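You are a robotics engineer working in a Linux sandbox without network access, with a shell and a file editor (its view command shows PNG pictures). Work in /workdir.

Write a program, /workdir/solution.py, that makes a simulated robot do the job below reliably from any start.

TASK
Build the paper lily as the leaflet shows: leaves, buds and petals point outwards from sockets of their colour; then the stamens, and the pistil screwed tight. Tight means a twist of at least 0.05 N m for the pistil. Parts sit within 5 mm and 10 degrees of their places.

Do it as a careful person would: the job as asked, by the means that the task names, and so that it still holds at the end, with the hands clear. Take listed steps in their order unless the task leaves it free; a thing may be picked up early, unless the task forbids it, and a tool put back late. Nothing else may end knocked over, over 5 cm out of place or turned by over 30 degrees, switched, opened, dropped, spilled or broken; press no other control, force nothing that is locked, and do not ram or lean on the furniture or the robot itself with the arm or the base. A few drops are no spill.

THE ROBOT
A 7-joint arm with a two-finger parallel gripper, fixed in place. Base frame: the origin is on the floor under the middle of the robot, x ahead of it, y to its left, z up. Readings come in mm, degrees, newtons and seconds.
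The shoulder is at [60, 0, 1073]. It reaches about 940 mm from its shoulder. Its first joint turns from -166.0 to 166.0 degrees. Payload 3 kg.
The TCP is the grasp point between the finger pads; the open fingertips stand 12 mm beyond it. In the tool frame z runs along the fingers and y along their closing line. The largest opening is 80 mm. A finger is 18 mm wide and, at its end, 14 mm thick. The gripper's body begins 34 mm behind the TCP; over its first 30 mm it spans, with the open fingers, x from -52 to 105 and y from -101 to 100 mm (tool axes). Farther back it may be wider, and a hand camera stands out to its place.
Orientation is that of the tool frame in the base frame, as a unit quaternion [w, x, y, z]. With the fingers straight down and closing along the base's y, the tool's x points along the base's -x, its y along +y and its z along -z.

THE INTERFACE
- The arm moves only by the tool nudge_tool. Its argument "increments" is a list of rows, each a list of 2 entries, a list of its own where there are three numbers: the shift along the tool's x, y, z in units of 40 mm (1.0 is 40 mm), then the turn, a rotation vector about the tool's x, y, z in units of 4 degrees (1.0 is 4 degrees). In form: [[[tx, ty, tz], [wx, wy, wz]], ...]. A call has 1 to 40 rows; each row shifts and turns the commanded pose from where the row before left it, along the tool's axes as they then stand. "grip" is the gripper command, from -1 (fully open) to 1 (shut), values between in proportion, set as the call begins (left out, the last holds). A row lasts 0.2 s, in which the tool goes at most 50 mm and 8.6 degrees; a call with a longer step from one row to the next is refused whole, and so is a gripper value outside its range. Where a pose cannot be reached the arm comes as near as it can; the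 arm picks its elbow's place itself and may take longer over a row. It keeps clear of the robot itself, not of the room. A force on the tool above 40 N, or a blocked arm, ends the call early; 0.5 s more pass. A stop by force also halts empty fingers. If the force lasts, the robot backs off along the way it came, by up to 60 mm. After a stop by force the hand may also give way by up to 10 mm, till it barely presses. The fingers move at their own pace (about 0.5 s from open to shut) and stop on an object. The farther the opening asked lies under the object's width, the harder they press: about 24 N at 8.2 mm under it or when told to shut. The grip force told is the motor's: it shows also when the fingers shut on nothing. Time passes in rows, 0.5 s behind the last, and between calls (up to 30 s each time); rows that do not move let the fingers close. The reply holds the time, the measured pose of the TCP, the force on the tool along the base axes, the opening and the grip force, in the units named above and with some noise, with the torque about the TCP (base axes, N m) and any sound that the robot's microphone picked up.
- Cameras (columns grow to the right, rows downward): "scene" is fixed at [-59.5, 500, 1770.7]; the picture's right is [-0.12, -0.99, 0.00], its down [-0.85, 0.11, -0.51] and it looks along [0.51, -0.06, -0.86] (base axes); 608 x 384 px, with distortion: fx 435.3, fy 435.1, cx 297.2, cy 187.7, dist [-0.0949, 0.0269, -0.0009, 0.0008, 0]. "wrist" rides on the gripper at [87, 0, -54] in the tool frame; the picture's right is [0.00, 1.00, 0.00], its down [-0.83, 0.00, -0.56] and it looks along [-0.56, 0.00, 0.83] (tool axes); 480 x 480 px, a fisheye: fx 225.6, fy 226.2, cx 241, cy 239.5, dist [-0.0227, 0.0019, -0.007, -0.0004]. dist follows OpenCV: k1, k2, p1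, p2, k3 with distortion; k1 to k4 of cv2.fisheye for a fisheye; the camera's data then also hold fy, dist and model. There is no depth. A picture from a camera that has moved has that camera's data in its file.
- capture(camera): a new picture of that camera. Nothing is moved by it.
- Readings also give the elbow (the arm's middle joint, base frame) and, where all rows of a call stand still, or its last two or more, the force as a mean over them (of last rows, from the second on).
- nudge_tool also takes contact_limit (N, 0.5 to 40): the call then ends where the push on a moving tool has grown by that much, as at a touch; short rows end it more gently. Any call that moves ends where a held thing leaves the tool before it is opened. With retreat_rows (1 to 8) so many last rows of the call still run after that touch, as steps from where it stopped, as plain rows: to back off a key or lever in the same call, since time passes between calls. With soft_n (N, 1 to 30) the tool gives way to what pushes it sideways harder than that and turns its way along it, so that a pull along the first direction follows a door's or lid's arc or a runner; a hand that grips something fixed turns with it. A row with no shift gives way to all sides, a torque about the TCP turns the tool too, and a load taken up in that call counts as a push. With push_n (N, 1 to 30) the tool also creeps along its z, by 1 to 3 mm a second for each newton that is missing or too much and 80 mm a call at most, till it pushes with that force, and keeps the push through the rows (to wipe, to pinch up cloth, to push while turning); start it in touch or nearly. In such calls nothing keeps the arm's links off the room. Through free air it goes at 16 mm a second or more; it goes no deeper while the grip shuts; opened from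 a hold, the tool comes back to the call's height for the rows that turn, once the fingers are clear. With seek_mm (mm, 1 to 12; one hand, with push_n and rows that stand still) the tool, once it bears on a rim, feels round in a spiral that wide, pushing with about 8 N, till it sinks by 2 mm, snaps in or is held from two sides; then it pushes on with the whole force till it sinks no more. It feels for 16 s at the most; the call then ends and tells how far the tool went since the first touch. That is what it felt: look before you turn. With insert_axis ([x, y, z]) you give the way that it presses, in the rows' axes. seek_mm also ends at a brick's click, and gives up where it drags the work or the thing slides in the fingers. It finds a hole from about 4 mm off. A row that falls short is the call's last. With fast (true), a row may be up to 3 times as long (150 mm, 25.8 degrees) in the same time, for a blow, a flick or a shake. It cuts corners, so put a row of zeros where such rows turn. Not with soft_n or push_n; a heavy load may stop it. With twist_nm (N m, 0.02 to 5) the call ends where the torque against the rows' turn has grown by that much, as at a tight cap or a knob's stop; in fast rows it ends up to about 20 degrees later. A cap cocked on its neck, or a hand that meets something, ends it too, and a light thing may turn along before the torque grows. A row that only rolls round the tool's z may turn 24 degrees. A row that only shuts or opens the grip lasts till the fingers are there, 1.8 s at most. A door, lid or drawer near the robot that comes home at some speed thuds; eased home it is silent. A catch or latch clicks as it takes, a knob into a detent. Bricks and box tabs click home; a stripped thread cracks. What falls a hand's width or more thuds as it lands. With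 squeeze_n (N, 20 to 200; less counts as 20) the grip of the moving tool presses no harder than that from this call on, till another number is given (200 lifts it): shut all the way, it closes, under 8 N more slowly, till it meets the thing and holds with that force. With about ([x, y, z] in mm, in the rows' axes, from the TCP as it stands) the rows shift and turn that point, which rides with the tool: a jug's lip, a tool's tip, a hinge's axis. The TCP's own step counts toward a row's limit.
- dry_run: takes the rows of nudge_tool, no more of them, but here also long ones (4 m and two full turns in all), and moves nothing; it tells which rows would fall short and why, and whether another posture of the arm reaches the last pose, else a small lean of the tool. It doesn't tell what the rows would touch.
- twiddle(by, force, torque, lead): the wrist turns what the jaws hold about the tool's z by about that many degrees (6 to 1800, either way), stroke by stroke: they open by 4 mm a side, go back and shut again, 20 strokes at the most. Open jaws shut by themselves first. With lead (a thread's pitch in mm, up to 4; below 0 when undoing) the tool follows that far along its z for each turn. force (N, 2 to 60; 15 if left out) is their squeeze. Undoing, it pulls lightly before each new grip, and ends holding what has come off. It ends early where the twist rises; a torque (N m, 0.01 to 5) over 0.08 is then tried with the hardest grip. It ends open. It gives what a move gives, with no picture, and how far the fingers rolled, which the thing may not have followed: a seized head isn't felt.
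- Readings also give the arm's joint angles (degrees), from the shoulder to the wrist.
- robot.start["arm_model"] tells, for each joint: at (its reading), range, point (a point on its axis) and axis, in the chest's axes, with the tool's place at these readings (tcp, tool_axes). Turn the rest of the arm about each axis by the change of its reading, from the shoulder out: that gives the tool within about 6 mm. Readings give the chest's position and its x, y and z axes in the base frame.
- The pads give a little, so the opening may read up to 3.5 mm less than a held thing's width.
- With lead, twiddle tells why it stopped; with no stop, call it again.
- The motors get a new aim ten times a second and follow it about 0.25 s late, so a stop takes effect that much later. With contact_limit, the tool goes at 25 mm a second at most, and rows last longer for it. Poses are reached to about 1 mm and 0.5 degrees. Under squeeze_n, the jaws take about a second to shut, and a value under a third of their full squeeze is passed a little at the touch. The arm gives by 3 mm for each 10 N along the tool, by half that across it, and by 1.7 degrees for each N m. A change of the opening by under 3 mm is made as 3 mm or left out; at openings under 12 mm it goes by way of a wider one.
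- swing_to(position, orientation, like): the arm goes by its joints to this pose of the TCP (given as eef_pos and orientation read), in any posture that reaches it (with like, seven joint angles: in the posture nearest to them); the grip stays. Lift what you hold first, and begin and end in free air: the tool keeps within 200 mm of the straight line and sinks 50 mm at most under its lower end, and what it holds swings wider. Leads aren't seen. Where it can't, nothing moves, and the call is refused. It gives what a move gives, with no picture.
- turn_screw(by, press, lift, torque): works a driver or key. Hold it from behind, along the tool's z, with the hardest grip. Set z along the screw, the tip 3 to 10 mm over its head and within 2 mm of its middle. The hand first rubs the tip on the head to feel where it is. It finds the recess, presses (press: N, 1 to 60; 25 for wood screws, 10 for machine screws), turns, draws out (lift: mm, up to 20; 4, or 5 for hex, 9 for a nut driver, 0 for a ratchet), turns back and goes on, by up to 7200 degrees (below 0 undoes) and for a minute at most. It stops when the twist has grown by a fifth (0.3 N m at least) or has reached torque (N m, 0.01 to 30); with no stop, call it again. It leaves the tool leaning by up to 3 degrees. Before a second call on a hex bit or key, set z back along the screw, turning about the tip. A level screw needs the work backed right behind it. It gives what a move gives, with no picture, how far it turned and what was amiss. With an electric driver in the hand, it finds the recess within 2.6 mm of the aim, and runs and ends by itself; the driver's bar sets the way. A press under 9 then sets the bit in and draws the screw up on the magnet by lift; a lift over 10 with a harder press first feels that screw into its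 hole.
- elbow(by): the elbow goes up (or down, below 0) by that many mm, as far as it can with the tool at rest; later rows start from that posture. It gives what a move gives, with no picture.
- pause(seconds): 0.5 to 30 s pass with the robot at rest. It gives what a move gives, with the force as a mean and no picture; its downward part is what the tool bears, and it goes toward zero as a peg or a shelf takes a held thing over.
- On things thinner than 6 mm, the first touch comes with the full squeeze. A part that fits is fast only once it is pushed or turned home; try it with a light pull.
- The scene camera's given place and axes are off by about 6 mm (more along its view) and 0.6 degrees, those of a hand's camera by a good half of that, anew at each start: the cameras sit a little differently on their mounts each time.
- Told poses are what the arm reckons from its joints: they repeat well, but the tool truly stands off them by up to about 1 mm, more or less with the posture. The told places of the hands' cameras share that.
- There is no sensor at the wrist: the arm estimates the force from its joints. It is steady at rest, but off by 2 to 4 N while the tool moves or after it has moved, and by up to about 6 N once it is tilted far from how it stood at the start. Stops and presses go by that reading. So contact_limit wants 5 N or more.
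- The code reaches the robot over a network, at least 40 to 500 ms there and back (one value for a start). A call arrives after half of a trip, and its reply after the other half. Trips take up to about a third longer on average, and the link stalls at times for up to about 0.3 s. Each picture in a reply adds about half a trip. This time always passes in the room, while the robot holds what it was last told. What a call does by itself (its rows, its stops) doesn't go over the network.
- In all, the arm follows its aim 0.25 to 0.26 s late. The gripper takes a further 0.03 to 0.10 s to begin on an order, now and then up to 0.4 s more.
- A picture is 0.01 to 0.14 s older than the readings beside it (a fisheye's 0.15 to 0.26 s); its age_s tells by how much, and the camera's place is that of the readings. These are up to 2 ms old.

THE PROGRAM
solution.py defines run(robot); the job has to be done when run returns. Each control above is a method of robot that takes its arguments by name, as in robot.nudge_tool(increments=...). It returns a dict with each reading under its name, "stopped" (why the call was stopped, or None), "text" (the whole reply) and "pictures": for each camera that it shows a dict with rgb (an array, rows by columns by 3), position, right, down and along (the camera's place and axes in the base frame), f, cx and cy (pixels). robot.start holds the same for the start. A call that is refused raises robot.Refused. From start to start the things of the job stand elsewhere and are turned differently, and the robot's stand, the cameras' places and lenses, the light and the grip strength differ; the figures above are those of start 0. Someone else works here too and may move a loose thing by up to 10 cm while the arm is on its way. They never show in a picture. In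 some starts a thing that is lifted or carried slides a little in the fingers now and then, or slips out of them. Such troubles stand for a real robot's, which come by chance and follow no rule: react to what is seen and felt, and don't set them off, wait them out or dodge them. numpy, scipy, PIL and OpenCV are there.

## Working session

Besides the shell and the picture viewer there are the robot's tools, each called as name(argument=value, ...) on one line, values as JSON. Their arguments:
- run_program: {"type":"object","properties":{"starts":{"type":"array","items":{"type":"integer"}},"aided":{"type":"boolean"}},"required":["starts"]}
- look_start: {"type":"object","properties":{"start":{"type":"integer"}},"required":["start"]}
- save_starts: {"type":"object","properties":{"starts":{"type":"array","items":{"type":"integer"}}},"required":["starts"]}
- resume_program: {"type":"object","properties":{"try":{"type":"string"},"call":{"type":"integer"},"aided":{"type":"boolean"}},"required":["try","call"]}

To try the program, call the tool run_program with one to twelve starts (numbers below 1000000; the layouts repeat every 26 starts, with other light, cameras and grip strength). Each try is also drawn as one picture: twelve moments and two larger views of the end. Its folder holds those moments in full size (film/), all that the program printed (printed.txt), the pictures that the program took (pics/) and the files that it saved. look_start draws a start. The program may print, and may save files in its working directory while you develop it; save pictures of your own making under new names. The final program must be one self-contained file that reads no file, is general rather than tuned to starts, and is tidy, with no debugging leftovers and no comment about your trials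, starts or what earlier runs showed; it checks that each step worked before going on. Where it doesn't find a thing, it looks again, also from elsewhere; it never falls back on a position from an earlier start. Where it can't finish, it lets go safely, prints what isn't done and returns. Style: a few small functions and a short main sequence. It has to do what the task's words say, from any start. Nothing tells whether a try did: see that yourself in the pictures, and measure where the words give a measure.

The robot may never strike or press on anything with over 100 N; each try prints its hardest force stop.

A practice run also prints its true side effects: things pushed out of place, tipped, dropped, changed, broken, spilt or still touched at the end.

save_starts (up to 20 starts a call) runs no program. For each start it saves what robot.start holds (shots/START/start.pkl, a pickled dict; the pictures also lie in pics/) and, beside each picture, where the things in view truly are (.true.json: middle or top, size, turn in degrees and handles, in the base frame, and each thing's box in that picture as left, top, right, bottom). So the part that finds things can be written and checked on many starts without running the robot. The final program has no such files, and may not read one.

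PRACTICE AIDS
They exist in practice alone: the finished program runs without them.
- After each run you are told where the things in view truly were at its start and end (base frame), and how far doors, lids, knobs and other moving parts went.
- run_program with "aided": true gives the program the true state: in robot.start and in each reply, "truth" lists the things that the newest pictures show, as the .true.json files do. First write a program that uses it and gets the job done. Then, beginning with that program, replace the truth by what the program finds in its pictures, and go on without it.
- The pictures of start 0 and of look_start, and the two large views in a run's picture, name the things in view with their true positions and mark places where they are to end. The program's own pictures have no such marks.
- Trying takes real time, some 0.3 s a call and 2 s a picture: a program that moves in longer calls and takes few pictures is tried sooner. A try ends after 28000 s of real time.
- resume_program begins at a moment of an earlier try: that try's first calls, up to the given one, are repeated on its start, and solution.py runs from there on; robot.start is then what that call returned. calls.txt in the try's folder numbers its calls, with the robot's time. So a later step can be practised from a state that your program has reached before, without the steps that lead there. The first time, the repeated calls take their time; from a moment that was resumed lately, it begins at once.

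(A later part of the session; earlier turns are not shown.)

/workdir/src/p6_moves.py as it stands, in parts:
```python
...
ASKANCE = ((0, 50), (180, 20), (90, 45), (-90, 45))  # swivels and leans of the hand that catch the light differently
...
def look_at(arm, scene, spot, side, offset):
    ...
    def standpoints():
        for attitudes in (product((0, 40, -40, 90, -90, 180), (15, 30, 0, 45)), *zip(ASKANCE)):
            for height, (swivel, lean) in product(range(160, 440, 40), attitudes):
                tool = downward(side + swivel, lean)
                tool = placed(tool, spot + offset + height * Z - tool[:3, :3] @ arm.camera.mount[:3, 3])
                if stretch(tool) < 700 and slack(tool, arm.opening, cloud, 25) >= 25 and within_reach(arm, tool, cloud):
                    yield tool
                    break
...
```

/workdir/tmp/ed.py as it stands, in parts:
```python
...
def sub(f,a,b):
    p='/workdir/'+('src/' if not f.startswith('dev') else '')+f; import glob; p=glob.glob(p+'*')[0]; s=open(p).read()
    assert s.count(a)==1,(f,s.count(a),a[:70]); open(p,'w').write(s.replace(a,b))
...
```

run_program(starts=[146])

```text
start 146: the program ran to its end; ended at 222 s after 125 calls; force stops 0; side effects: none; picture: runs/068_start146/film.png
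truly, at the start (base frame, mm): flower stand middle [392.0, 348.0, 809.0], turned -133.0 degrees; paper leaf middle [1.0, 598.0, 751.0], turned 40.0 degrees; paper leaf middle [-15.0, 745.0, 745.0], turned 52.0 degrees; paper leaf middle [299.0, 586.0, 745.0], turned 47.0 degrees; paper bud middle [639.0, 63.0, 750.0], turned -167.0 degrees; paper bud middle [436.0, 155.0, 751.0], turned -58.0 degrees; pink petal middle [156.0, 781.0, 745.0], turned -49.0 degrees; pink petal middle [292.0, 664.0, 745.0], turned -136.0 degrees; pink petal middle [344.0, 524.0, 745.0], turned 54.0 degrees; red petal middle [781.0, 216.0, 746.0], turned 138.0 degrees; red petal middle [563.0, 314.0, 750.0], turned -118.0 degrees; red petal middle [261.0, 304.0, 746.0], turned 124.0 degrees; stamen ring middle [481.0, 479.0, 766.0], turned 160.0 degrees; pistil middle [517.0, 173.0, 783.0], turned -134.0 degrees; peg board middle [559.0, 195.0, 750.0], turned -44.0 degrees
truly, at the end (base frame, mm): flower stand middle [392.0, 348.0, 809.0], turned -133.0 degrees; paper leaf middle [1.0, 598.0, 751.0], turned 40.0 degrees; paper leaf middle [-15.0, 745.0, 745.0], turned 52.0 degrees; paper leaf middle [299.0, 586.0, 745.0], turned 47.0 degrees; paper bud middle [639.0, 63.0, 750.0], turned -167.0 degrees; paper bud middle [436.0, 155.0, 751.0], turned -58.0 degrees; pink petal middle [156.0, 781.0, 745.0], turned -49.0 degrees; pink petal middle [292.0, 664.0, 745.0], turned -136.0 degrees; pink petal middle [344.0, 524.0, 745.0], turned 54.0 degrees; red petal middle [781.0, 216.0, 746.0], turned 138.0 degrees; red petal middle [563.0, 314.0, 750.0], turned -118.0 degrees; red petal middle [261.0, 304.0, 746.0], turned 124.0 degrees; stamen ring middle [481.0, 479.0, 766.0],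 turned 160.0 degrees; pistil middle [517.0, 173.0, 783.0], turned -134.0 degrees; peg board middle [106.0, 601.0, 750.0], turned -45.0 degrees
1:0.06 2:0.16 3:0.09 2:0.32 4:0.09 3:0.05 3:0.10 2:0.07 2:0.21 5:0.15 5:0.22 3:0.18 4:0.12 50980 [255. 254. 253.]
stand [391. 346. 775.]
easel [538. 742. 836.]
board [ 99. 603. 750.]
board [553. 196. 750.]
red petal [570. 311. 758.]
red petal [254. 298. 753.]
red petal [778. 210. 752.]
pink petal [158. 778. 760.]
pink petal [291. 663. 756.]
pink petal [343. 523. 758.]
leaf [297. 583. 753.]
leaf [-17. 743. 753.]
leaf [ -3. 596. 758.]
bud [638.  68. 752.]
bud [430. 151. 752.]
pistil [517. 172. 787.]
stamen ring [481. 479. 769.]
5 holders
mounted 0 calls 125 cpu 20 MB 322 troubles 0
```

```bash
cd /workdir && cat > tmp/e.py <<'E'
from ed import *
sub('p6_moves.py','''        for attitudes in (product((0, 40, -40, 90, -90, 180), (15, 30, 0, 45)), *zip(ASKANCE)):
''','''        usual = product((0, 40, -40, 90, -90, 180), (15, 30, 0, 45))
        for attitudes in (usual, *([attitude] for attitude in ASKANCE)):
''')
E
cd tmp && python3 e.py && cd .. && ./mk; sed -n 160,175p runs/067_start53/log.txt | cut -c1-330; sed -n 193,201p runs/067_start53/log.txt | cut -c1-330;  sed -n '/^def first_touch/,$p' src/p6_moves.py
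```

```text
2183 solution.py
c388      f96 search bud v 78 79 q -1.74 d 23.7 57.7 -40.5 -9.0 -46.3 -90.9
c390      swing_over 
c392        swing_to {} op 29.9 g0 F 0.9 -0.3 0.4 
c399      f97 follow board v 80 81 q 0.64 (0.64 0.65) d -3.0 -2.9 -0.0 -0.0 -0.0 -0.3
c399      f98 find_again bud v 78 79 80 81 q 0.01 (0.01 0.06) d -0.3 0.3 0.1 0.2 -0.0 -0.7
c399      f99 search bud v 78 79 80 81 q 0.68 d 43.1 91.4 1.2 73.5 -150.1 56.3
c399    inspect -> bud 572.4 96.9 751.6 -133.4 -18.6 -146.9 r494 low 1.0
c399    carry none
c399      coax 
c400        push op0 at 32.8 0.5 15.1 dir 67 n9 lean 0 z 24 st430 exp 592.3 51.9 751.6 -141.3 -18.6 -146.9 r505
c405          nudge_tool {'contact_limit': 10} op 0.0 g0 F 0.1 -0.4 -0.8 stopped in row 6: the force on the tool passed its limit at 40 N (the readings are from af
c407  advance === bud m3 cpu139 323MB
c413      f100 follow board v 82 83 q 0.87 (0.87 0.91) d 3.0 2.9 -0.1 -0.0 -0.0 0.1
c413      f101 find_again bud v 82 83 q 0.01 (0.01 0.03) d -0.1 0.1 0.1 -0.1 0.1 -0.4
c413      f102 search bud v 82 83 q -1.46 d -2.4 69.0 -35.8 -16.0 -16.6 -102.2
c414      swing_over 
c463      f109 find_again bud v 94 95 q 0.88 (0.88 0.88) d -0.1 -0.1 0.6 0.3 2.1 0.1
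c463    inspect -> bud 582.0 85.2 745.2 -106.4 -0.8 78.7 r497 low -0.4
c463    carry none
c463      coax 
c464        push op0 at 32.6 1.4 19.4 dir 66 n5 lean 0 z 24 st427 exp 602.7 66.6 745.2 -110.7 -0.8 78.7 r514
c469          nudge_tool {'contact_limit': 10} op 0.0 g0 F -0.8 0.0 0.5 stopped in row 6: the force on the tool passed its limit at 40 N (the readings are from af
c471  advance === bud m3 cpu144 323MB
c477      f110 follow board v 96 97 q 0.87 (0.87 0.91) d -0.1 0.1 -0.1 -0.0 -0.0 -0.0
c477      f111 find_again bud v 96 97 q 0.01 (0.01 0.10) d -0.3 -0.1 -0.1 0.7 -0.6 -0.2
def first_touch(pusher, skin, way):
    """How far some points go in a direction till they meet others, and where they do."""
    across = np.c_[np.cross(Z, way), Z]
    pairs = cKDTree(pusher @ across).sparse_distance_matrix(cKDTree(skin @ across), 1.5, output_type="ndarray")
    gaps = (skin[pairs["j"]] - pusher[pairs["i"]]) @ way
    return (gaps.min(), skin[pairs["j"][gaps.argmin()]]) if len(pairs) else (1e3, SHOULDER)


def stroke(arm, scene, part, shove, pusher, opening):
    """The tool's way for a shove, or None. The pusher, given as points in the tool frame, keeps low down."""
    point, way, cloud, skin = shove.point, shove.way, thinned(scene.cloud(part), 3), thinned(part.skin, 2)
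    obstacles, tip = cKDTree(cloud), pusher[pusher[:, 2] > pusher[:, 2].max() - 1].mean(0)
    errors = (0 * Z, 3.5 * Z, 3 * np.cross(Z, way), 3 * np.cross(way, Z))
    rest, motions = skin[np.linalg.norm(skin - point, axis=1) > 25], [np.eye(4), *shove.motions]

    def free(tool, motion, rises=(0,)):
        return stretch(tool) < 708 and all(
            obstacles.query(apply(tool, pusher) + rise * Z, distance_upper_bound=9)[0].min() > 1.5 + min(rise / 4, 5)
            and slack(tool, opening, np.vstack([cloud, apply(motion, rest)]) - rise * Z, 0) >= 0 for rise in rises)
    for height, lean, swivel in product((2, 12, 25, 38), (0, 20, 35, 46), (0, 30, -30, 60, -60, 90, -90)):
        tool = downward(azimuth(point - SHOULDER) + swivel, lean)
        tool = placed(tool, np.r_[(point - apply(tool, tip))[:2], TABLE + height - apply(tool, pusher)[:, 2].min()])
        if not free(shift(-10 * way) @ tool, shift(-500 * Z)):
            continue
        gaps, touches = zip(*(first_touch(apply(tool, pusher) + error, skin, way) for error in errors))
        tool = shift(gaps[0] * way) @ tool
        spot = apply(tool, tip)
        path = [shift(apply(motion, spot) - spot) @ tool for motion in (shift(-8 * way), *shove.motions)]
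        if (np.ptp(gaps) < 8 and np.linalg.norm(touches[0] - point) < 14 and all(map(free, path, motions))
                and all(free(path[end], motions[end], range(0, 160, 15)) and within_reach(arm, path[end], cloud)
                        for end in (0, -2))):
            return path
    return None


def push(arm, scene, part, shove, path):
    """Moves a part by a gentle stroke."""
    travel(arm, scene, shift(0, 0, 35) @ path[0])
    arm.settle(shift(0, 0, 20) @ path[0])
    arm.glide(path[0], step=3, contact_limit=6)
    arm.glide(*path[1:], step=6, contact_limit=10)
    back = shift(path[-2][:3, 3] - path[-1][:3, 3]) @ arm.aim
    arm.glide(back, shift(0, 0, 35) @ back, step=8)
    part.pose = shove.motions[-1] @ part.pose


def rake(arm, scene, part, shove, pistil):
    """Pushes a part that is too far off for the fingers with the foot of the pistil."""
    views, move = inspect(arm, scene, pistil), way_aside(scene, pistil)
    if not move.grip:
        return coax(arm, scene, pistil)
    pick(arm, scene, pistil, move.grip, views)
    if path := stroke(arm, scene, part, shove, pistil.skin, arm.opening):
        push(arm, scene, part, shove, path)
    put(arm, scene, [move.target])


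def coax(arm, scene, part):
    """Frees a part that no grip fits: takes a neighbour away, or pushes the part so that it lies more handily."""
    for other in scene.loose:
        if other is not part and gap_in_plan(other.skin, part.skin) < 15 and way_aside(scene, other).grip:
            views = inspect(arm, scene, other)
            if (move := way_aside(scene, other)).grip:
                return carry(arm, scene, other, views, move)
    pistils = [pistil for pistil in scene.spare(PISTIL) if pistil is not part]
    options = product([] if part.plugged else shoves(scene, part), [None, *pistils])
    for shove, pistil in sorted(options, key=lambda option: option[0].cost + 7 * bool(option[1])):
        if pistil and stroke(arm, scene, part, shove, apply(inverse(grips(PISTIL)[0].tool), PISTIL.skin), 16):
            return rake(arm, scene, part, shove, pistil)
        if not pistil and (path := stroke(arm, scene, part, shove, SHUT_FINGERS.skin, 0)):
            arm.open(0)
            push(arm, scene, part, shove, path)
            return arm.open(30)
    raise Trouble(f"the {part.shape.name} lies where the hand cannot get at it")


def carry(arm, scene, part, views, move, seats=()):
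    """Makes a planned move with a part. Without a plan, or after three failures, the part is coaxed instead."""
    part.barred.append(move.grip)
    if not move.grip or len(part.barred) % 4 == 0:
        return coax(arm, scene, part)
    if move.target.socket in scene.furniture:
        check_holder(arm, scene, move.target)
    pick(arm, scene, part, move.grip, views)
    put(arm, scene, [move.target, *seats])
    if move.cost < 50:  # a costlier move leads nowhere in particular, and is not to be made over and over
        part.barred.clear()
```

run_program(starts=[146,149,151,152,153,154])

```text
start 146: the program ran to its end; ended at 7135 s after 3858 calls; force stops 0; side effects: none; picture: runs/069_start146/film.png
truly, at the start (base frame, mm): flower stand middle [392.0, 348.0, 809.0], turned -133.0 degrees; paper leaf middle [1.0, 598.0, 751.0], turned 40.0 degrees; paper leaf middle [-15.0, 745.0, 745.0], turned 52.0 degrees; paper leaf middle [299.0, 586.0, 745.0], turned 47.0 degrees; paper bud middle [639.0, 63.0, 750.0], turned -167.0 degrees; paper bud middle [436.0, 155.0, 751.0], turned -58.0 degrees; pink petal middle [156.0, 781.0, 745.0], turned -49.0 degrees; pink petal middle [292.0, 664.0, 745.0], turned -136.0 degrees; pink petal middle [344.0, 524.0, 745.0], turned 54.0 degrees; red petal middle [781.0, 216.0, 746.0], turned 138.0 degrees; red petal middle [563.0, 314.0, 750.0], turned -118.0 degrees; red petal middle [261.0, 304.0, 746.0], turned 124.0 degrees; stamen ring middle [481.0, 479.0, 766.0], turned 160.0 degrees; pistil middle [517.0, 173.0, 783.0], turned -134.0 degrees; peg board middle [559.0, 195.0, 750.0], turned -44.0 degrees
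truly, at the end (base frame, mm): flower stand middle [375.0, 370.0, 809.0], turned -126.0 degrees; paper leaf middle [457.0, 311.0, 780.0], turned -36.0 degrees; paper leaf middle [283.0, 329.0, 780.0], turned -156.0 degrees; paper leaf middle [385.0, 470.0, 780.0], turned 84.0 degrees; paper bud middle [367.0, 282.0, 786.0], turned -96.0 degrees; paper bud middle [456.0, 406.0, 786.0], turned 24.0 degrees; pink petal middle [382.0, 437.0, 852.0], turned 84.0 degrees; pink petal middle [430.0, 330.0, 852.0], turned -36.0 degrees; pink petal middle [314.0, 342.0, 852.0], turned -156.0 degrees; red petal middle [432.0, 396.0, 865.0], turned 24.0 degrees; red petal middle [325.0, 407.0, 865.0], turned 144.0 degrees; red petal middle [361.0, 344.0, 807.0], turned 133.0 degrees; stamen ring middle [481.0, 479.0, 766.0], turned 160.0 degrees; pistil middle [517.0, 173.0, 783.0], turned -135.0 degrees; leaflet middle [527.0, 746.0, 873.0], turned -46.0 degrees; peg board middle [559.0, 194.0, 750.0], turned -45.0 degrees
Stopped: the red petal lies where the hand cannot get at it. Not done: 1 x red petal, 1 x stamen ring, 1 x pistil.
mounted 10 calls 3858 cpu 413 MB 353 troubles 41

start 149: the program ran to its end; ended at 2833 s after 1558 calls; force stops 1, the hardest at 43 N; side effects: none; picture: runs/069_start149/film.png
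truly, at the start (base frame, mm): flower stand middle [520.0, 525.0, 809.0], turned 45.0 degrees; paper leaf middle [118.0, 702.0, 754.0], turned -11.0 degrees; paper leaf middle [62.0, 509.0, 745.0], turned -50.0 degrees; paper leaf middle [444.0, 601.0, 745.0], turned 51.0 degrees; paper bud middle [752.0, 406.0, 747.0], turned -144.0 degrees; paper bud middle [461.0, 149.0, 750.0], turned -118.0 degrees; pink petal middle [207.0, 848.0, 745.0], turned 152.0 degrees; pink petal middle [371.0, 725.0, 745.0], turned 174.0 degrees; pink petal middle [370.0, 453.0, 745.0], turned -46.0 degrees; red petal middle [826.0, 106.0, 746.0], turned 62.0 degrees; red petal middle [667.0, 256.0, 773.0], turned 47.0 degrees; red petal middle [789.0, 299.0, 746.0], turned 132.0 degrees; stamen ring middle [467.0, 369.0, 766.0], turned -1.0 degrees; pistil middle [552.0, 153.0, 783.0], turned -133.0 degrees; peg board middle [177.0, 601.0, 750.0], turned -45.0 degrees; peg board middle [593.0, 176.0, 750.0], turned -43.0 degrees
truly, at the end (base frame, mm): flower stand middle [519.0, 524.0, 809.0], turned 45.0 degrees; paper leaf middle [494.0, 427.0, 780.0], turned -105.0 degrees; paper leaf middle [616.0, 550.0, 780.0], turned 15.0 degrees; paper leaf middle [448.0, 595.0, 780.0], turned 135.0 degrees; paper bud middle [434.0, 501.0, 786.0], turned -165.0 degrees; paper bud middle [542.0, 609.0, 786.0], turned 75.0 degrees; pink petal middle [502.0, 459.0, 852.0], turned -105.0 degrees; pink petal middle [584.0, 542.0, 852.0], turned 15.0 degrees; pink petal middle [472.0, 571.0, 852.0], turned 135.0 degrees; red petal middle [459.0, 508.0, 865.0], turned -165.0 degrees; red petal middle [563.0, 480.0, 865.0], turned -45.0 degrees; red petal middle [535.0, 584.0, 865.0],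 turned 75.0 degrees; stamen ring middle [519.0, 524.0, 879.0], turned 152.0 degrees; pistil middle [519.0, 524.0, 902.0], turned 33.0 degrees; peg board middle [177.0, 600.0, 750.0], turned -45.0 degrees; leaflet middle [646.0, 711.0, 873.0], turned -44.0 degrees
mounted 13 calls 1558 cpu 151 MB 318 troubles 9

start 151: the program ran to its end; ended at 2267 s after 1347 calls; force stops 0; side effects: none; picture: runs/069_start151/film.png
truly, at the start (base frame, mm): flower stand middle [602.0, 445.0, 809.0], turned -110.0 degrees; paper leaf middle [143.0, 694.0, 745.0], turned 56.0 degrees; paper leaf middle [270.0, 471.0, 749.0], turned -8.0 degrees; paper leaf middle [408.0, 317.0, 745.0], turned -89.0 degrees; paper bud middle [679.0, 52.0, 773.0], turned 44.0 degrees; paper bud middle [904.0, -5.0, 747.0], turned 156.0 degrees; pink petal middle [291.0, 729.0, 745.0], turned -22.0 degrees; pink petal middle [478.0, 525.0, 745.0], turned 46.0 degrees; pink petal middle [450.0, 699.0, 745.0], turned -153.0 degrees; red petal middle [638.0, 232.0, 751.0], turned -2.0 degrees; red petal middle [501.0, 192.0, 746.0], turned 122.0 degrees; red petal middle [741.0, -26.0, 751.0], turned 150.0 degrees; stamen ring middle [869.0, 285.0, 766.0], turned -92.0 degrees; pistil middle [640.0, 84.0, 783.0], turned -136.0 degrees; peg board middle [283.0, 566.0, 750.0], turned -45.0 degrees
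truly, at the end (base frame, mm): flower stand middle [602.0, 445.0, 809.0], turned -110.0 degrees; paper leaf middle [525.0, 379.0, 780.0], turned -140.0 degrees; paper leaf middle [584.0, 544.0, 780.0], turned 100.0 degrees; paper leaf middle [697.0, 411.0, 780.0], turned -20.0 degrees; paper bud middle [618.0, 358.0, 786.0], turned -80.0 degrees; paper bud middle [669.0, 502.0, 786.0], turned 40.0 degrees; pink petal middle [551.0, 401.0, 852.0], turned -140.0 degrees; pink petal middle [665.0, 422.0, 852.0], turned -20.0 degrees; pink petal middle [590.0, 511.0, 852.0], turned 100.0 degrees; red petal middle [543.0, 466.0, 865.0], turned 160.0 degrees; red petal middle [650.0, 485.0, 865.0], turned 40.0 degrees; red petal middle [613.0, 383.0, 865.0], turned -80.0 degrees; stamen ring middle [602.0, 444.0, 879.0], turned 45.0 degrees; pistil middle [602.0, 445.0, 902.0], turned 174.0 degrees; peg board middle [282.0, 564.0, 750.0], turned -45.0 degrees; leaflet middle [871.0, 541.0, 873.0], turned -45.0 degrees
mounted 13 calls 1347 cpu 127 MB 316 troubles 2

start 152: the program ran to its end; ended at 3078 s after 1739 calls; force stops 0; side effects: lily stamens on the floor; picture: runs/069_start152/film.png
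truly, at the start (base frame, mm): flower stand middle [575.0, 392.0, 809.0], turned -41.0 degrees; paper leaf middle [287.0, 401.0, 745.0], turned -132.0 degrees; paper leaf middle [278.0, 743.0, 745.0], turned -121.0 degrees; paper leaf middle [509.0, 548.0, 745.0], turned 141.0 degrees; paper bud middle [665.0, -31.0, 750.0], turned -70.0 degrees; paper bud middle [792.0, -34.0, 747.0], turned 106.0 degrees; pink petal middle [415.0, 749.0, 745.0], turned 14.0 degrees; pink petal middle [93.0, 775.0, 745.0], turned -137.0 degrees; pink petal middle [343.0, 323.0, 745.0], turned -116.0 degrees; red petal middle [897.0, 194.0, 746.0], turned -57.0 degrees; red petal middle [715.0, 176.0, 773.0], turned 39.0 degrees; red petal middle [442.0, 261.0, 746.0], turned 139.0 degrees; stamen ring middle [488.0, 170.0, 766.0], turned -6.0 degrees; pistil middle [585.0, 92.0, 783.0], turned -141.0 degrees; peg board middle [203.0, 554.0, 750.0], turned -45.0 degrees
truly, at the end (base frame, mm): flower stand middle [575.0, 391.0, 809.0], turned -41.0 degrees; paper leaf middle [476.0, 410.0, 780.0], turned 169.0 degrees; paper leaf middle [608.0, 296.0, 780.0], turned -71.0 degrees; paper leaf middle [641.0, 468.0, 780.0], turned 49.0 degrees; paper bud middle [662.0, 375.0, 786.0], turned -11.0 degrees; paper bud middle [546.0, 475.0, 786.0], turned 109.0 degrees; pink petal middle [619.0, 443.0, 852.0], turned 49.0 degrees; pink petal middle [597.0, 328.0, 852.0], turned -71.0 degrees; pink petal middle [509.0, 404.0, 852.0], turned 169.0 degrees; red petal middle [637.0, 380.0, 865.0], turned -11.0 degrees; red petal middle [555.0, 450.0, 865.0], turned 109.0 degrees; red petal middle [534.0, 344.0, 865.0], turned -131.0 degrees; pistil middle [304.0, 369.0, 774.0], turned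 -168.0 degrees; leaflet middle [697.0, 613.0, 873.0], turned -51.0 degrees
Stopped: the stamen ring is not where it was. Not done: 1 x stamen ring, 1 x pistil.
mounted 11 calls 1739 cpu 217 MB 391 troubles 15

start 153: the program ran to its end; ended at 1541 s after 1004 calls; force stops 0; side effects: none; picture: runs/069_start153/film.png
truly, at the start (base frame, mm): flower stand middle [549.0, 419.0, 809.0], turned 102.0 degrees; paper leaf middle [413.0, 598.0, 745.0], turned 158.0 degrees; paper leaf middle [209.0, 487.0, 752.0], turned 43.0 degrees; paper leaf middle [378.0, 352.0, 745.0], turned -46.0 degrees; paper bud middle [822.0, 173.0, 750.0], turned -3.0 degrees; paper bud middle [832.0, -34.0, 747.0], turned 68.0 degrees; pink petal middle [273.0, 662.0, 767.0], turned 45.0 degrees; pink petal middle [211.0, 752.0, 745.0], turned 84.0 degrees; pink petal middle [305.0, 294.0, 745.0], turned 113.0 degrees; red petal middle [751.0, 269.0, 751.0], turned -112.0 degrees; red petal middle [470.0, 203.0, 746.0], turned -87.0 degrees; red petal middle [797.0, 109.0, 750.0], turned 126.0 degrees; stamen ring middle [607.0, 78.0, 775.0], turned 158.0 degrees; pistil middle [643.0, 118.0, 783.0], turned -136.0 degrees; peg board middle [247.0, 530.0, 750.0], turned -45.0 degrees
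truly, at the end (base frame, mm): flower stand middle [549.0, 419.0, 809.0], turned 102.0 degrees; paper leaf middle [616.0, 344.0, 780.0], turned -48.0 degrees; paper leaf middle [451.0, 399.0, 780.0], turned -168.0 degrees; paper leaf middle [581.0, 515.0, 780.0], turned 72.0 degrees; paper bud middle [521.0, 335.0, 786.0], turned -108.0 degrees; pink petal middle [484.0, 406.0, 852.0], turned -168.0 degrees; pink petal middle [571.0, 483.0, 852.0], turned 72.0 degrees; pink petal middle [594.0, 369.0, 852.0], turned -48.0 degrees; red petal middle [530.0, 360.0, 865.0], turned -108.0 degrees; red petal middle [508.0, 466.0, 865.0], turned 132.0 degrees; red petal middle [611.0, 432.0, 865.0], turned 12.0 degrees; stamen ring middle [549.0, 419.0, 879.0], turned 86.0 degrees; pistil middle [549.0, 419.0, 902.0], turned 38.0 degrees; leaflet middle [781.0, 541.0, 873.0], turned -39.0 degrees; peg board middle [247.0, 530.0, 750.0], turned -45.0 degrees
mounted 13 calls 1004 cpu 126 MB 319 troubles 0

start 154: the program ran to its end; ended at 2211 s after 1363 calls; force stops 0; side effects: none; picture: runs/069_start154/film.png
truly, at the start (base frame, mm): flower stand middle [486.0, 434.0, 809.0], turned 92.0 degrees; paper leaf middle [226.0, 429.0, 751.0], turned 114.0 degrees; paper leaf middle [403.0, 305.0, 745.0], turned -28.0 degrees; paper leaf middle [216.0, 669.0, 754.0], turned -130.0 degrees; paper bud middle [715.0, -36.0, 747.0], turned 69.0 degrees; paper bud middle [845.0, 39.0, 747.0], turned 131.0 degrees; pink petal middle [420.0, 602.0, 745.0], turned 40.0 degrees; pink petal middle [280.0, 614.0, 749.0], turned -148.0 degrees; pink petal middle [121.0, 782.0, 745.0], turned -126.0 degrees; red petal middle [662.0, 367.0, 746.0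], turned 86.0 degrees; red petal middle [577.0, 7.0, 746.0], turned -90.0 degrees; red petal middle [869.0, 188.0, 746.0], turned -102.0 degrees; stamen ring middle [501.0, 234.0, 766.0], turned 33.0 degrees; pistil middle [594.0, 120.0, 783.0], turned -135.0 degrees; peg board middle [636.0, 141.0, 750.0], turned -45.0 degrees
truly, at the end (base frame, mm): flower stand middle [486.0, 434.0, 809.0], turned 92.0 degrees; paper leaf middle [534.0, 522.0, 780.0], turned 62.0 degrees; paper leaf middle [540.0, 348.0, 780.0], turned -58.0 degrees; paper leaf middle [386.0, 430.0, 780.0], turned -178.0 degrees; paper bud middle [440.0, 509.0, 786.0], turned 122.0 degrees; paper bud middle [445.0, 355.0, 786.0], turned -118.0 degrees; pink petal middle [518.0, 493.0, 852.0], turned 62.0 degrees; pink petal middle [419.0, 431.0, 852.0], turned -178.0 degrees; pink petal middle [522.0, 377.0, 852.0], turned -58.0 degrees; red petal middle [453.0, 487.0, 865.0], turned 122.0 degrees; red petal middle [549.0, 436.0, 865.0], turned 2.0 degrees; red petal middle [457.0, 378.0, 865.0], turned -118.0 degrees; stamen ring middle [486.0, 433.0, 879.0], turned 86.0 degrees; pistil middle [486.0, 434.0, 902.0], turned 57.0 degrees; leaflet middle [746.0, 568.0, 873.0], turned -54.0 degrees; peg board middle [212.0, 537.0, 750.0], turned -36.0 degrees
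mounted 13 calls 1363 cpu 155 MB 320 troubles 9
```

```bash
cd /workdir && ./tr 069 | cut -c1-1300; grep -n "stamen" runs/069_start152/log.txt | head -3 | cut -c1-150
```

```text
069_start146 moves 38: c622 arm fell short;c1256 red slipped;c1437 red sits badly in fingers;c1761 red sits badly in fingers;c1861 stopped in row 2: arm was blocked (forearm on something outside); commanded pose is ;c1921 stopped in row 2: arm was blocked (forearm on something outside); commanded pose is ;c2208 red gone;c2281 red lies where hand cannot get at it;c2372 red gone;c2488 red gone;c2583 red gone;c2678 red gone;c2745 red lies where hand cannot get at it;c2806 red lies where hand cannot get at it;c2886 red lies where hand cannot get at it;c3066 board_stayed -> False [0.64 0.43];c3069 red sticks in its holder;c3262 red lies where hand cannot get at it;c3328 red lies where hand cannot get at it;c3399 red lies where hand cannot get at it;c3472 red lies where hand cannot get at it;c3522 red lies where hand cannot get at it;c3588 red lies where hand cannot get at it;c3645 red lies where hand cannot get at it;c3718 red lies where hand cannot get at it;c3787 red lies where hand cannot get at it;c3857 red lies where hand cannot get at it;
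069_start149 moves 29: c478 bud slipped;c521 bud gone;c547 stopped in row 3: force on tool passed its limit at 43 N (readings are from after sto;c579 arm fell short;c842 pink slipped;c1241 stamen ring gone;c1302 stamen ring gone;c1371 stamen ring gone;c1431 stamen ring gone;
069_start151 moves 21: c538 bud gone;c709 bud gone;
069_start152 moves 23: c486 pink slipped;c568 pink gone;c635 pink gone;c912 red sits badly in fingers;c1213 red sits badly in fingers;c1301 stamen ring slipped;c1345 stamen ring gone;c1431 stamen ring gone;c1476 stamen ring gone;c1519 stamen ring gone;c1564 stamen ring gone;c1605 stamen ring gone;c1646 stamen ring gone;c1689 stamen ring gone;c1738 stamen ring gone;
069_start153 moves 20: 
069_start154 moves 27: c76 red slipped;c477 holder gone;c503 pink is not under fingers;c543 pink gone;c581 pink slipped;c631 pistil slipped;c906 red gone;c1159 red slipped;c1273 pistil is not under fingers;
20:c44      f16 search stamen ring v 6 5 9 4 q 0.86 d 0.4 0.5 -9.9 -0.5 0.2 -6.0
535:c1278  advance === stamen ring m11 cpu155 320MB
537:c1285      f304 find_again stamen ring v 272 273 q 0.92 (0.92 0.92) d 0.5 -0.3 0.6 0.4 -0.6 0.0
```

```bash
cd /workdir && W=170 ./lg 069_start152 1278 1440 | head -60; ls runs/069_start152/film
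```

```text
c1278 f300 follow flower v 270 271 q 0.67 (0.67 0.67) d -0.1 0.3 0.0 -0.0 -0.0 0.2
c1278 f301 find_again red petal v 270 271 q 0.73 (0.73 0.75) d -0.6 -0.1 0.2 1.6 -1.9 0.4
c1278 f302 search red petal v 270 271 q 0.42 d -29.2 -32.6 1.3 -24.7 34.8 42.0
c1278 inspect -> red petal 563.1 378.0 856.3 -130.4 2.5 0.3 r588 low 102.3
c1278 advance === stamen ring m11 cpu155 320MB
c1285 f303 follow board v 272 273 q 0.96 (0.96 0.96) d 0.6 0.4 -0.0 -0.0 -0.0 -0.0
c1285 f304 find_again stamen ring v 272 273 q 0.92 (0.92 0.92) d 0.5 -0.3 0.6 0.4 -0.6 0.0
c1285 inspect -> stamen ring 488.9 170.2 739.7 -6.0 -0.5 -0.1 r461 low -0.3
c1285 carry 0.0 r0l0i stand(575.3 392.0 853.1 -160.6 0.1 -0.0) gap 0.0
c1290 f305 pick stamen ring v 274 q 0.86 d -0.8 0.1 0.6 0.2 0.4 0.1
c1290 f306 pick stamen ring v 272 273 274 q 0.87 d -0.2 -0.0 0.2 0.1 0.1 0.0
c1295 sq20 op 45.2 g19 F 1.1 0.3 1.7 
c1299 f307 fit_held stamen ring v 275 q 0.83 (0.83 0.84) d 0.2 -0.7 -0.6 0.2 0.3 0.1
c1299 take_hold -> held-plan 0.2 -0.2 0.1 0.3 0.4 0.4
c1299 insert stand(575.3 392.0 853.1 -160.6 0.1 -0.0) gap 0.0
c1300 SOUND ['heard: thud, thud']
c1300 {} op 7.1 g0 F 1.7 0.2 0.9 stopped in row 7: the held thing left the tool; the commanded pose is now the measured one
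c1300 swing_over 
c1301 TROUBLE the stamen ring slipped out of the fingers
c1301 free_hand 
c1315 f308 locate_stand flower v 276 277 278 279 q 0.67 (0.67 0.67) d -0.1 -0.2 -0.1 -0.0 0.0 -0.0
c1315 locate_stand -> 575.3 391.9 739.9 -40.7 -0.0 0.1
c1315 advance === stamen ring m11 cpu157 320MB
c1320 swing_over 
c1322 swing_to {} op 0.0 g0 F 0.0 0.9 1.0 
c1325 f309 follow board v 280 281 q 0.97 (0.97 0.98) d -0.1 -0.1 0.1 0.0 0.0 -0.0
c1325 f310 find_again stamen ring v 280 281 q 0.02 (0.02 0.03) d -0.0 -0.1 -0.3 0.5 0.4 0.7
c1325 f311 search stamen ring v 280 281 q 0.01 d -0.7 0.3 -10.1 -0.0 -0.5 0.2
c1333 f312 follow board v 282 283 q 0.90 (0.90 0.91) d -0.1 -0.2 -0.0 0.0 -0.0 -0.1
c1333 f313 find_again stamen ring v 280 281 282 283 q 0.02 (0.02 0.07) d -0.2 0.7 -0.5 -2.7 -0.7 -0.9
c1333 f314 search stamen ring v 280 281 282 283 q 0.02 d 0.4 0.0 -8.7 1.9 -0.4 39.4
c1333 seek 
c1345 gather 
c1345 TROUBLE the stamen ring is not where it was
c1345 free_hand 
c1360 f315 locate_stand flower v 288 289 290 291 q 0.66 (0.66 0.66) d 0.0 -0.1 0.1 -0.0 0.0 0.0
c1360 locate_stand -> 575.4 391.9 740.0 -40.6 -0.0 0.1
c1360 advance === stamen ring m11 cpu161 320MB
c1404 f316 locate_stand flower v 302 303 304 305 q 0.67 (0.67 0.66) d -0.1 0.2 -0.0 0.0 -0.0 -0.0
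c1404 locate_stand -> 575.3 392.1 740.0 -40.7 -0.0 0.1
c1404 gather 
c1404 f317 search stamen ring v 302 305 303 299 q 0.33 d -6.2 -11.3 6.5 -3.0 67.0 132.4
c1404 f318 search stamen ring v 305 302 304 303 q 0.25 d -10.2 -5.6 5.3 -31.7 89.4 -57.5
c1404 f319 search stamen ring v 302 305 303 304 q 0.23 d 1.4 -1.9 -11.3 -4.1 3.1 16.9
c1404 f320 search stamen ring v 305 302 303 304 q 0.26 d -18.1 7.0 3.8 -31.2 88.9 -57.4
c1404 f321 search stamen ring v 302 305 304 299 q 0.26 d -3.0 2.8 -13.5 -44.7 13.7 8.5
c1404 survey -> stand 575.3 392.1 740.0 -40.7 -0.0 0.1 r647 loose 2
c1412 f322 find_again stamen ring v 306 307 q 0.22 (0.22 0.26) d -1.4 -2.6 0.8 -3.0 3.7 -2.4
c1412 f323 search stamen ring v 306 307 q 0.26 d 0.5 -9.9 -6.7 -6.8 90.0 126.7
c1419 f324 find_again stamen ring v 306 307 308 309 q 0.20 (0.20 0.21) d -2.3 -2.7 2.1 -3.9 5.4 -1.4
c1419 f325 search stamen ring v 306 307 308 309 q 0.21 d 0.1 -11.0 0.1 -1.8 91.7 125.2
c1419 seek 
c1431 gather 
c1431 f326 search stamen ring v 312 310 311 313 q 0.30 d 3.5 -11.0 7.1 -65.5 -6.4 -21.8
c1431 f327 search stamen ring v 313 312 310 311 q 0.23 d -7.8 6.5 2.0 -27.4 89.6 -59.9
c1431 f328 search stamen ring v 313 312 310 311 q 0.27 d -7.4 7.8 10.5 -29.4 93.6 -65.5
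c1431 f329 search stamen ring v 313 310 312 311 q 0.25 d 2.3 -23.4 -11.3 -44.1 27.7 21.6
c1431 f330 search stamen ring v 313 310 312 311 q 0.31 d 8.6 1.2 18.0 -86.2 -84.6 116.5
c1431 TROUBLE the stamen ring is not where it was
c1431 free_hand 
00_0s.png
01_52s.png
02_176s.png
03_282s.png
04_446s.png
05_679s.png
06_1055s.png
07_1301s.png
08_1604s.png
09_1983s.png
10_2574s.png
11_3078s.png
```

```bash
cd /workdir && sed -n '/^# -* handling parts/,/^def put/p' src/p6_moves.py; sed -n '/^def find_again/,/^def inspect/p' src/p6_moves.py
```

```text
# ---------------------------------------------------------------- handling parts

def pick(arm, scene, part, grip, views):
    """Brings the fingers round a part, and takes it."""
    planned = part.pose @ grip.tool
    arm.open(grip.opening)
    travel(arm, scene, planned @ shift(0, 0, -HOVER))
    view = arm.look().behind(scene.stand, *scene.mounted)
    pose, quality = refine(part.shape, part.pose, [view], (2, 4))
    if quality < 0.3 or np.linalg.norm(apply(pose - part.pose, part.shape.middle)) > 7:
        raise Trouble(f"the {part.shape.name} is not under the fingers")
    part.pose = refine(part.shape, part.pose, views + [view], part.doubt, (4, 3, 2, 1.5))[0]
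    tool = part.pose @ grip.tool
    if slack(tool, grip.opening, scene.cloud(part), 0) < -1.2:  # no room to lean as the closer look asks for
        tool = placed(planned, apply(tool, 8 * Z)) @ shift(0, 0, -8)
    arm.settle(tool @ shift(0, 0, -14))
    arm.glide(tool, step=3, contact_limit=8)
    part.doubt = LYING
    if apart(arm.pose, tool)[0] > 3:
        raise Trouble(f"the fingers meet something on the way to the {part.shape.name}")
    take_hold(arm, scene, part, grip, view)


def pinch(arm, part, grip):
    """Shuts the fingers on a part; once more and a little higher, if their tips catch the rim of its socket."""
    force = 20 if part.shape in (BUD, STAMENS) else 25
    arm.shut(force)
    if part.plugged and arm.opening > grip.width + 1.5:
        arm.open(grip.opening)
        arm.settle(shift(0, 0, 1.2) @ arm.pose)
        arm.shut(force)
    if abs(arm.opening - grip.width) > 4:
        arm.open(grip.opening + 4)
        raise Trouble(f"the fingers missed the {part.shape.name}")


def take_hold(arm, scene, part, grip, before):
    """Takes a part, lifts it and looks at how it sits."""
    pinch(arm, part, grip)
    scene.loose.remove(part)
    arm.held, place, plugged = part, part.pose, part.plugged
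    arm.grasp = part.pose = inverse(arm.pose) @ place
    if plugged:  # a peg that leans in its socket would jam
        peg = place @ shift(-8 * Z)
        arm.go(placed(turn(Z, azimuth(peg[:3, 0])), peg[:3, 3]) @ inverse(peg) @ arm.aim, step=1.5, rest=1)
    arm.go(shift(0, 0, 20) @ arm.aim, step=3 if plugged else 5)
    arm.go(shift(0, 0, 20) @ arm.aim, step=15)
    after, quality = see_held(arm)
    if plugged and place[2, 3] < TABLE + 30 and scene.boards and not board_stayed(scene, part, before, after):
        arm.glide(shift(0, 0, -40) @ arm.aim, step=2)
        let_go(arm, scene, place)
        raise Trouble(f"the {part.shape.name} sticks in its holder")
    if quality < 0.3:
        raise Trouble(f"the {part.shape.name} sits badly in the fingers")
    arm.grasp = part.pose


def board_stayed(scene, part, before, after):
    """Whether the board stayed behind: it shows in its place in two views, or the part's peg shows bare."""
    board = min(scene.boards, key=lambda board: apart(board.pose, after.tool)[0])
    first, second = (refine(BOARD, board.pose, [view], np.divide(FLAT, 4))[1] for view in (before, after))
    peg = Shape("peg", (part.shape.colours[-1], PEG[:1]))
    return second > first * (0.8 - agreement(peg, (after.tool @ part.pose)[None], [after])[0])


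def held_grip(arm):
    return Grip(inverse(arm.held.pose), arm.opening + 0.5, 0)


def give_up(arm, scene, pose):
    """Counts the held part as loose again, in the pose in which it is expected to end."""
    part, arm.held = arm.held, None
    part.pose = pose
    scene.loose.append(part)
    return part


def let_go(arm, scene, pose):
    """Opens the fingers a little and backs away along them."""
    give_up(arm, scene, pose)
    arm.open(max(arm.opening + RELEASE + 0.5, 13))
    arm.go(arm.aim @ shift(0, 0, -HOVER), step=8)


def check_holder(arm, scene, site):
    """Measures the holder of a site from above, and forgets it if it does not show as an empty one."""
    holder, spot = site.socket, site.pose[:3, 3]
    view = look_at(arm, scene, spot, azimuth(spot - SHOULDER), 0 * Z)
    pose, quality = refine(HOLDER, holder.pose, [view], (3, 3, 0.1, 0.01, 0.01, 0.01), (5, 3, 2, 1.5))
    if quality < 0.18:
        scene.furniture.remove(holder)
        raise Trouble("the holder is not where it was")
    holder.pose = pose


def locate_seat(arm, scene, site, view, height):
    """Measures a socket in a view from above and in a second one, with the held part at a height over it."""
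    base, pose = site.socket, site.socket.pose
    if base is scene.stand:
        pose, quality = track(scene.flower(), pose, [view], (1, 1, 0.2, 0.02, 0.02, 1))
        if quality < 0.3 and agreement(scene.flower(), pose[None], [view])[0] < -0.1:  # not just hidden by the part
            raise Trouble("the stand is not where it was")
    arm.settle(shift(0, 0, height) @ pose @ site.seat @ held_grip(arm).tool)
    close = arm.look().behind(Thing(site.shape, arm.pose @ arm.held.pose))
    views = [view.behind(*scene.mounted), close.behind(*scene.mounted)]
    pose = refine(base.shape, pose, views, (1, 1, 0.4, 0.02, 0.02, 0.7), (4, 3, 2, 1.5))[0]
    if base is scene.stand:
        scene.move_stand(shift(0, 0, base.pose[2, 3] - pose[2, 3]) @ pose)
    return pose @ site.seat


def hover(arm, scene, site, height):
    """Holds the part at a height over its socket and measures it. Returns the view, and how well the part shows."""
    travel(arm, scene, shift(0, 0, height) @ site.socket.pose @ site.seat @ held_grip(arm).tool)
    view, quality = see_held(arm)
    if quality < 0.3:
        raise Trouble(f"the {site.shape.name} sits badly in the fingers")
    return view, quality


def likely_spots(scene, site, grasp):
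    """Spots round the measured middle of a socket, and the odds that the peg goes in at each."""
    spots = np.mgrid[-4:4.1:0.25, -4:4.1:0.25].reshape(2, -1).T
    sight = unit(apply(inverse(grasp), LENS))[:2]  # the camera tells least about what is off along its view
    astray = spots - (1.0 * (site.shape is LEAF and site.socket is scene.stand), 0)
    return spots, np.exp(-(astray ** 2).sum(1) / 3 + (astray @ sight) ** 2 / 5)


def insert(arm, scene, site):
    """Lowers the held part into a socket or on to the stud, and lets it go if it went in.

    The rim slopes, so the height at which a try is stopped tells how far off the middle it was.
    A part that is hidden down in the flower is lifted and looked at, and put back the same way if it was in.
    """
    lead, grasp, width, entered = LEADS.get(site.shape, 11), arm.held.pose, arm.opening, False
    limit = 6.5 if site.shape is BUD and width > 9 else 9
    spots, odds = likely_spots(scene, site, grasp)

    def inside(offset):
        return offset[2] < lead - 3.7 and np.linalg.norm(offset[:2]) < 3.5 and abs(arm.opening - width) < 1
    view, shown = hover(arm, scene, site, lead + 60)
    for _ in range(9):
        grip, spot = held_grip(arm), spots[odds.argmax()]
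        if site.gap(grip) == np.inf or apart(grasp, arm.held.pose)[1] > 10:
            return
        seat = locate_seat(arm, scene, site, view, lead + 12)
        tool, last = seat @ shift(spot, 0) @ grip.tool, np.clip(3, site.gap(grip) - 1.5, site.gap(grip) + 1.5)
        arm.settle(shift(0, 0, lead + 3) @ tool, contact_limit=14)
        arm.glide(shift(0, 0, max(last, lead - 6.5)) @ tool, step=1, contact_limit=limit, rest=1)
        low = inverse(seat) @ arm.pose
        pose, quality = fit_held(arm, arm.look().behind(scene.stand, *scene.mounted), refine)
        seen = quality > max(0.7 * shown, 0.3)
        offset = apply(low, (pose if seen else arm.held.pose)[:3, 3])
        if inside(offset) and (seen or entered or site.socket is not scene.stand):
            arm.glide(shift(0, 0, last - offset[2]) @ arm.aim, step=1.5, contact_limit=6, rest=1)
            arm.held.doubt = SOCKETED
            return let_go(arm, scene, seat)
        arm.go(shift(0, 0, 15) @ arm.aim, step=4)
        view, shown = hover(arm, scene, site, lead + 60)
        offset = apply(low, arm.held.pose[:3, 3])
        if not (entered := inside(offset)):
            miss = abs(spots - (spot + offset[:2]) / 2).max(1)
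            odds *= (miss > 0.8) * (0.1 + np.exp(-0.5 * (lead - 3.3 + np.minimum(miss, 3.6) - offset[2]) ** 2))


def lay(arm, scene, site):
    """Sets the held part on the table."""
    travel(arm, scene, shift(0, 0, 40) @ site.pose @ held_grip(arm).tool)
    see_held(arm)
    tool = shift(0, 0, min(site.gap(held_grip(arm)), 25)) @ site.pose @ held_grip(arm).tool
    arm.settle(shift(0, 0, 4) @ tool)
    arm.glide(shift(0, 0, -0.5) @ tool, step=1.5, contact_limit=8, rest=1)
    let_go(arm, scene, (site.fall or site).pose)


def put(arm, scene, sites):
def find_again(scene, part, views):
    """The pose of a part about its last place, and how well it fits."""
    pose, quality = track(part.shape, part.pose, views, part.doubt)
    quality -= absurdity(part.shape, pose)
    if quality > 0.75:
        return pose, quality
    found = search(part.shape, apply(pose, MARKS[part.shape][0]), views)
    margin = 0.3 if quality > 0.3 and scene.sits(Thing(part.shape, pose)) else 0.1
    return found if found[1] > quality + margin else (pose, quality)


def inspect(arm, scene, part):
```

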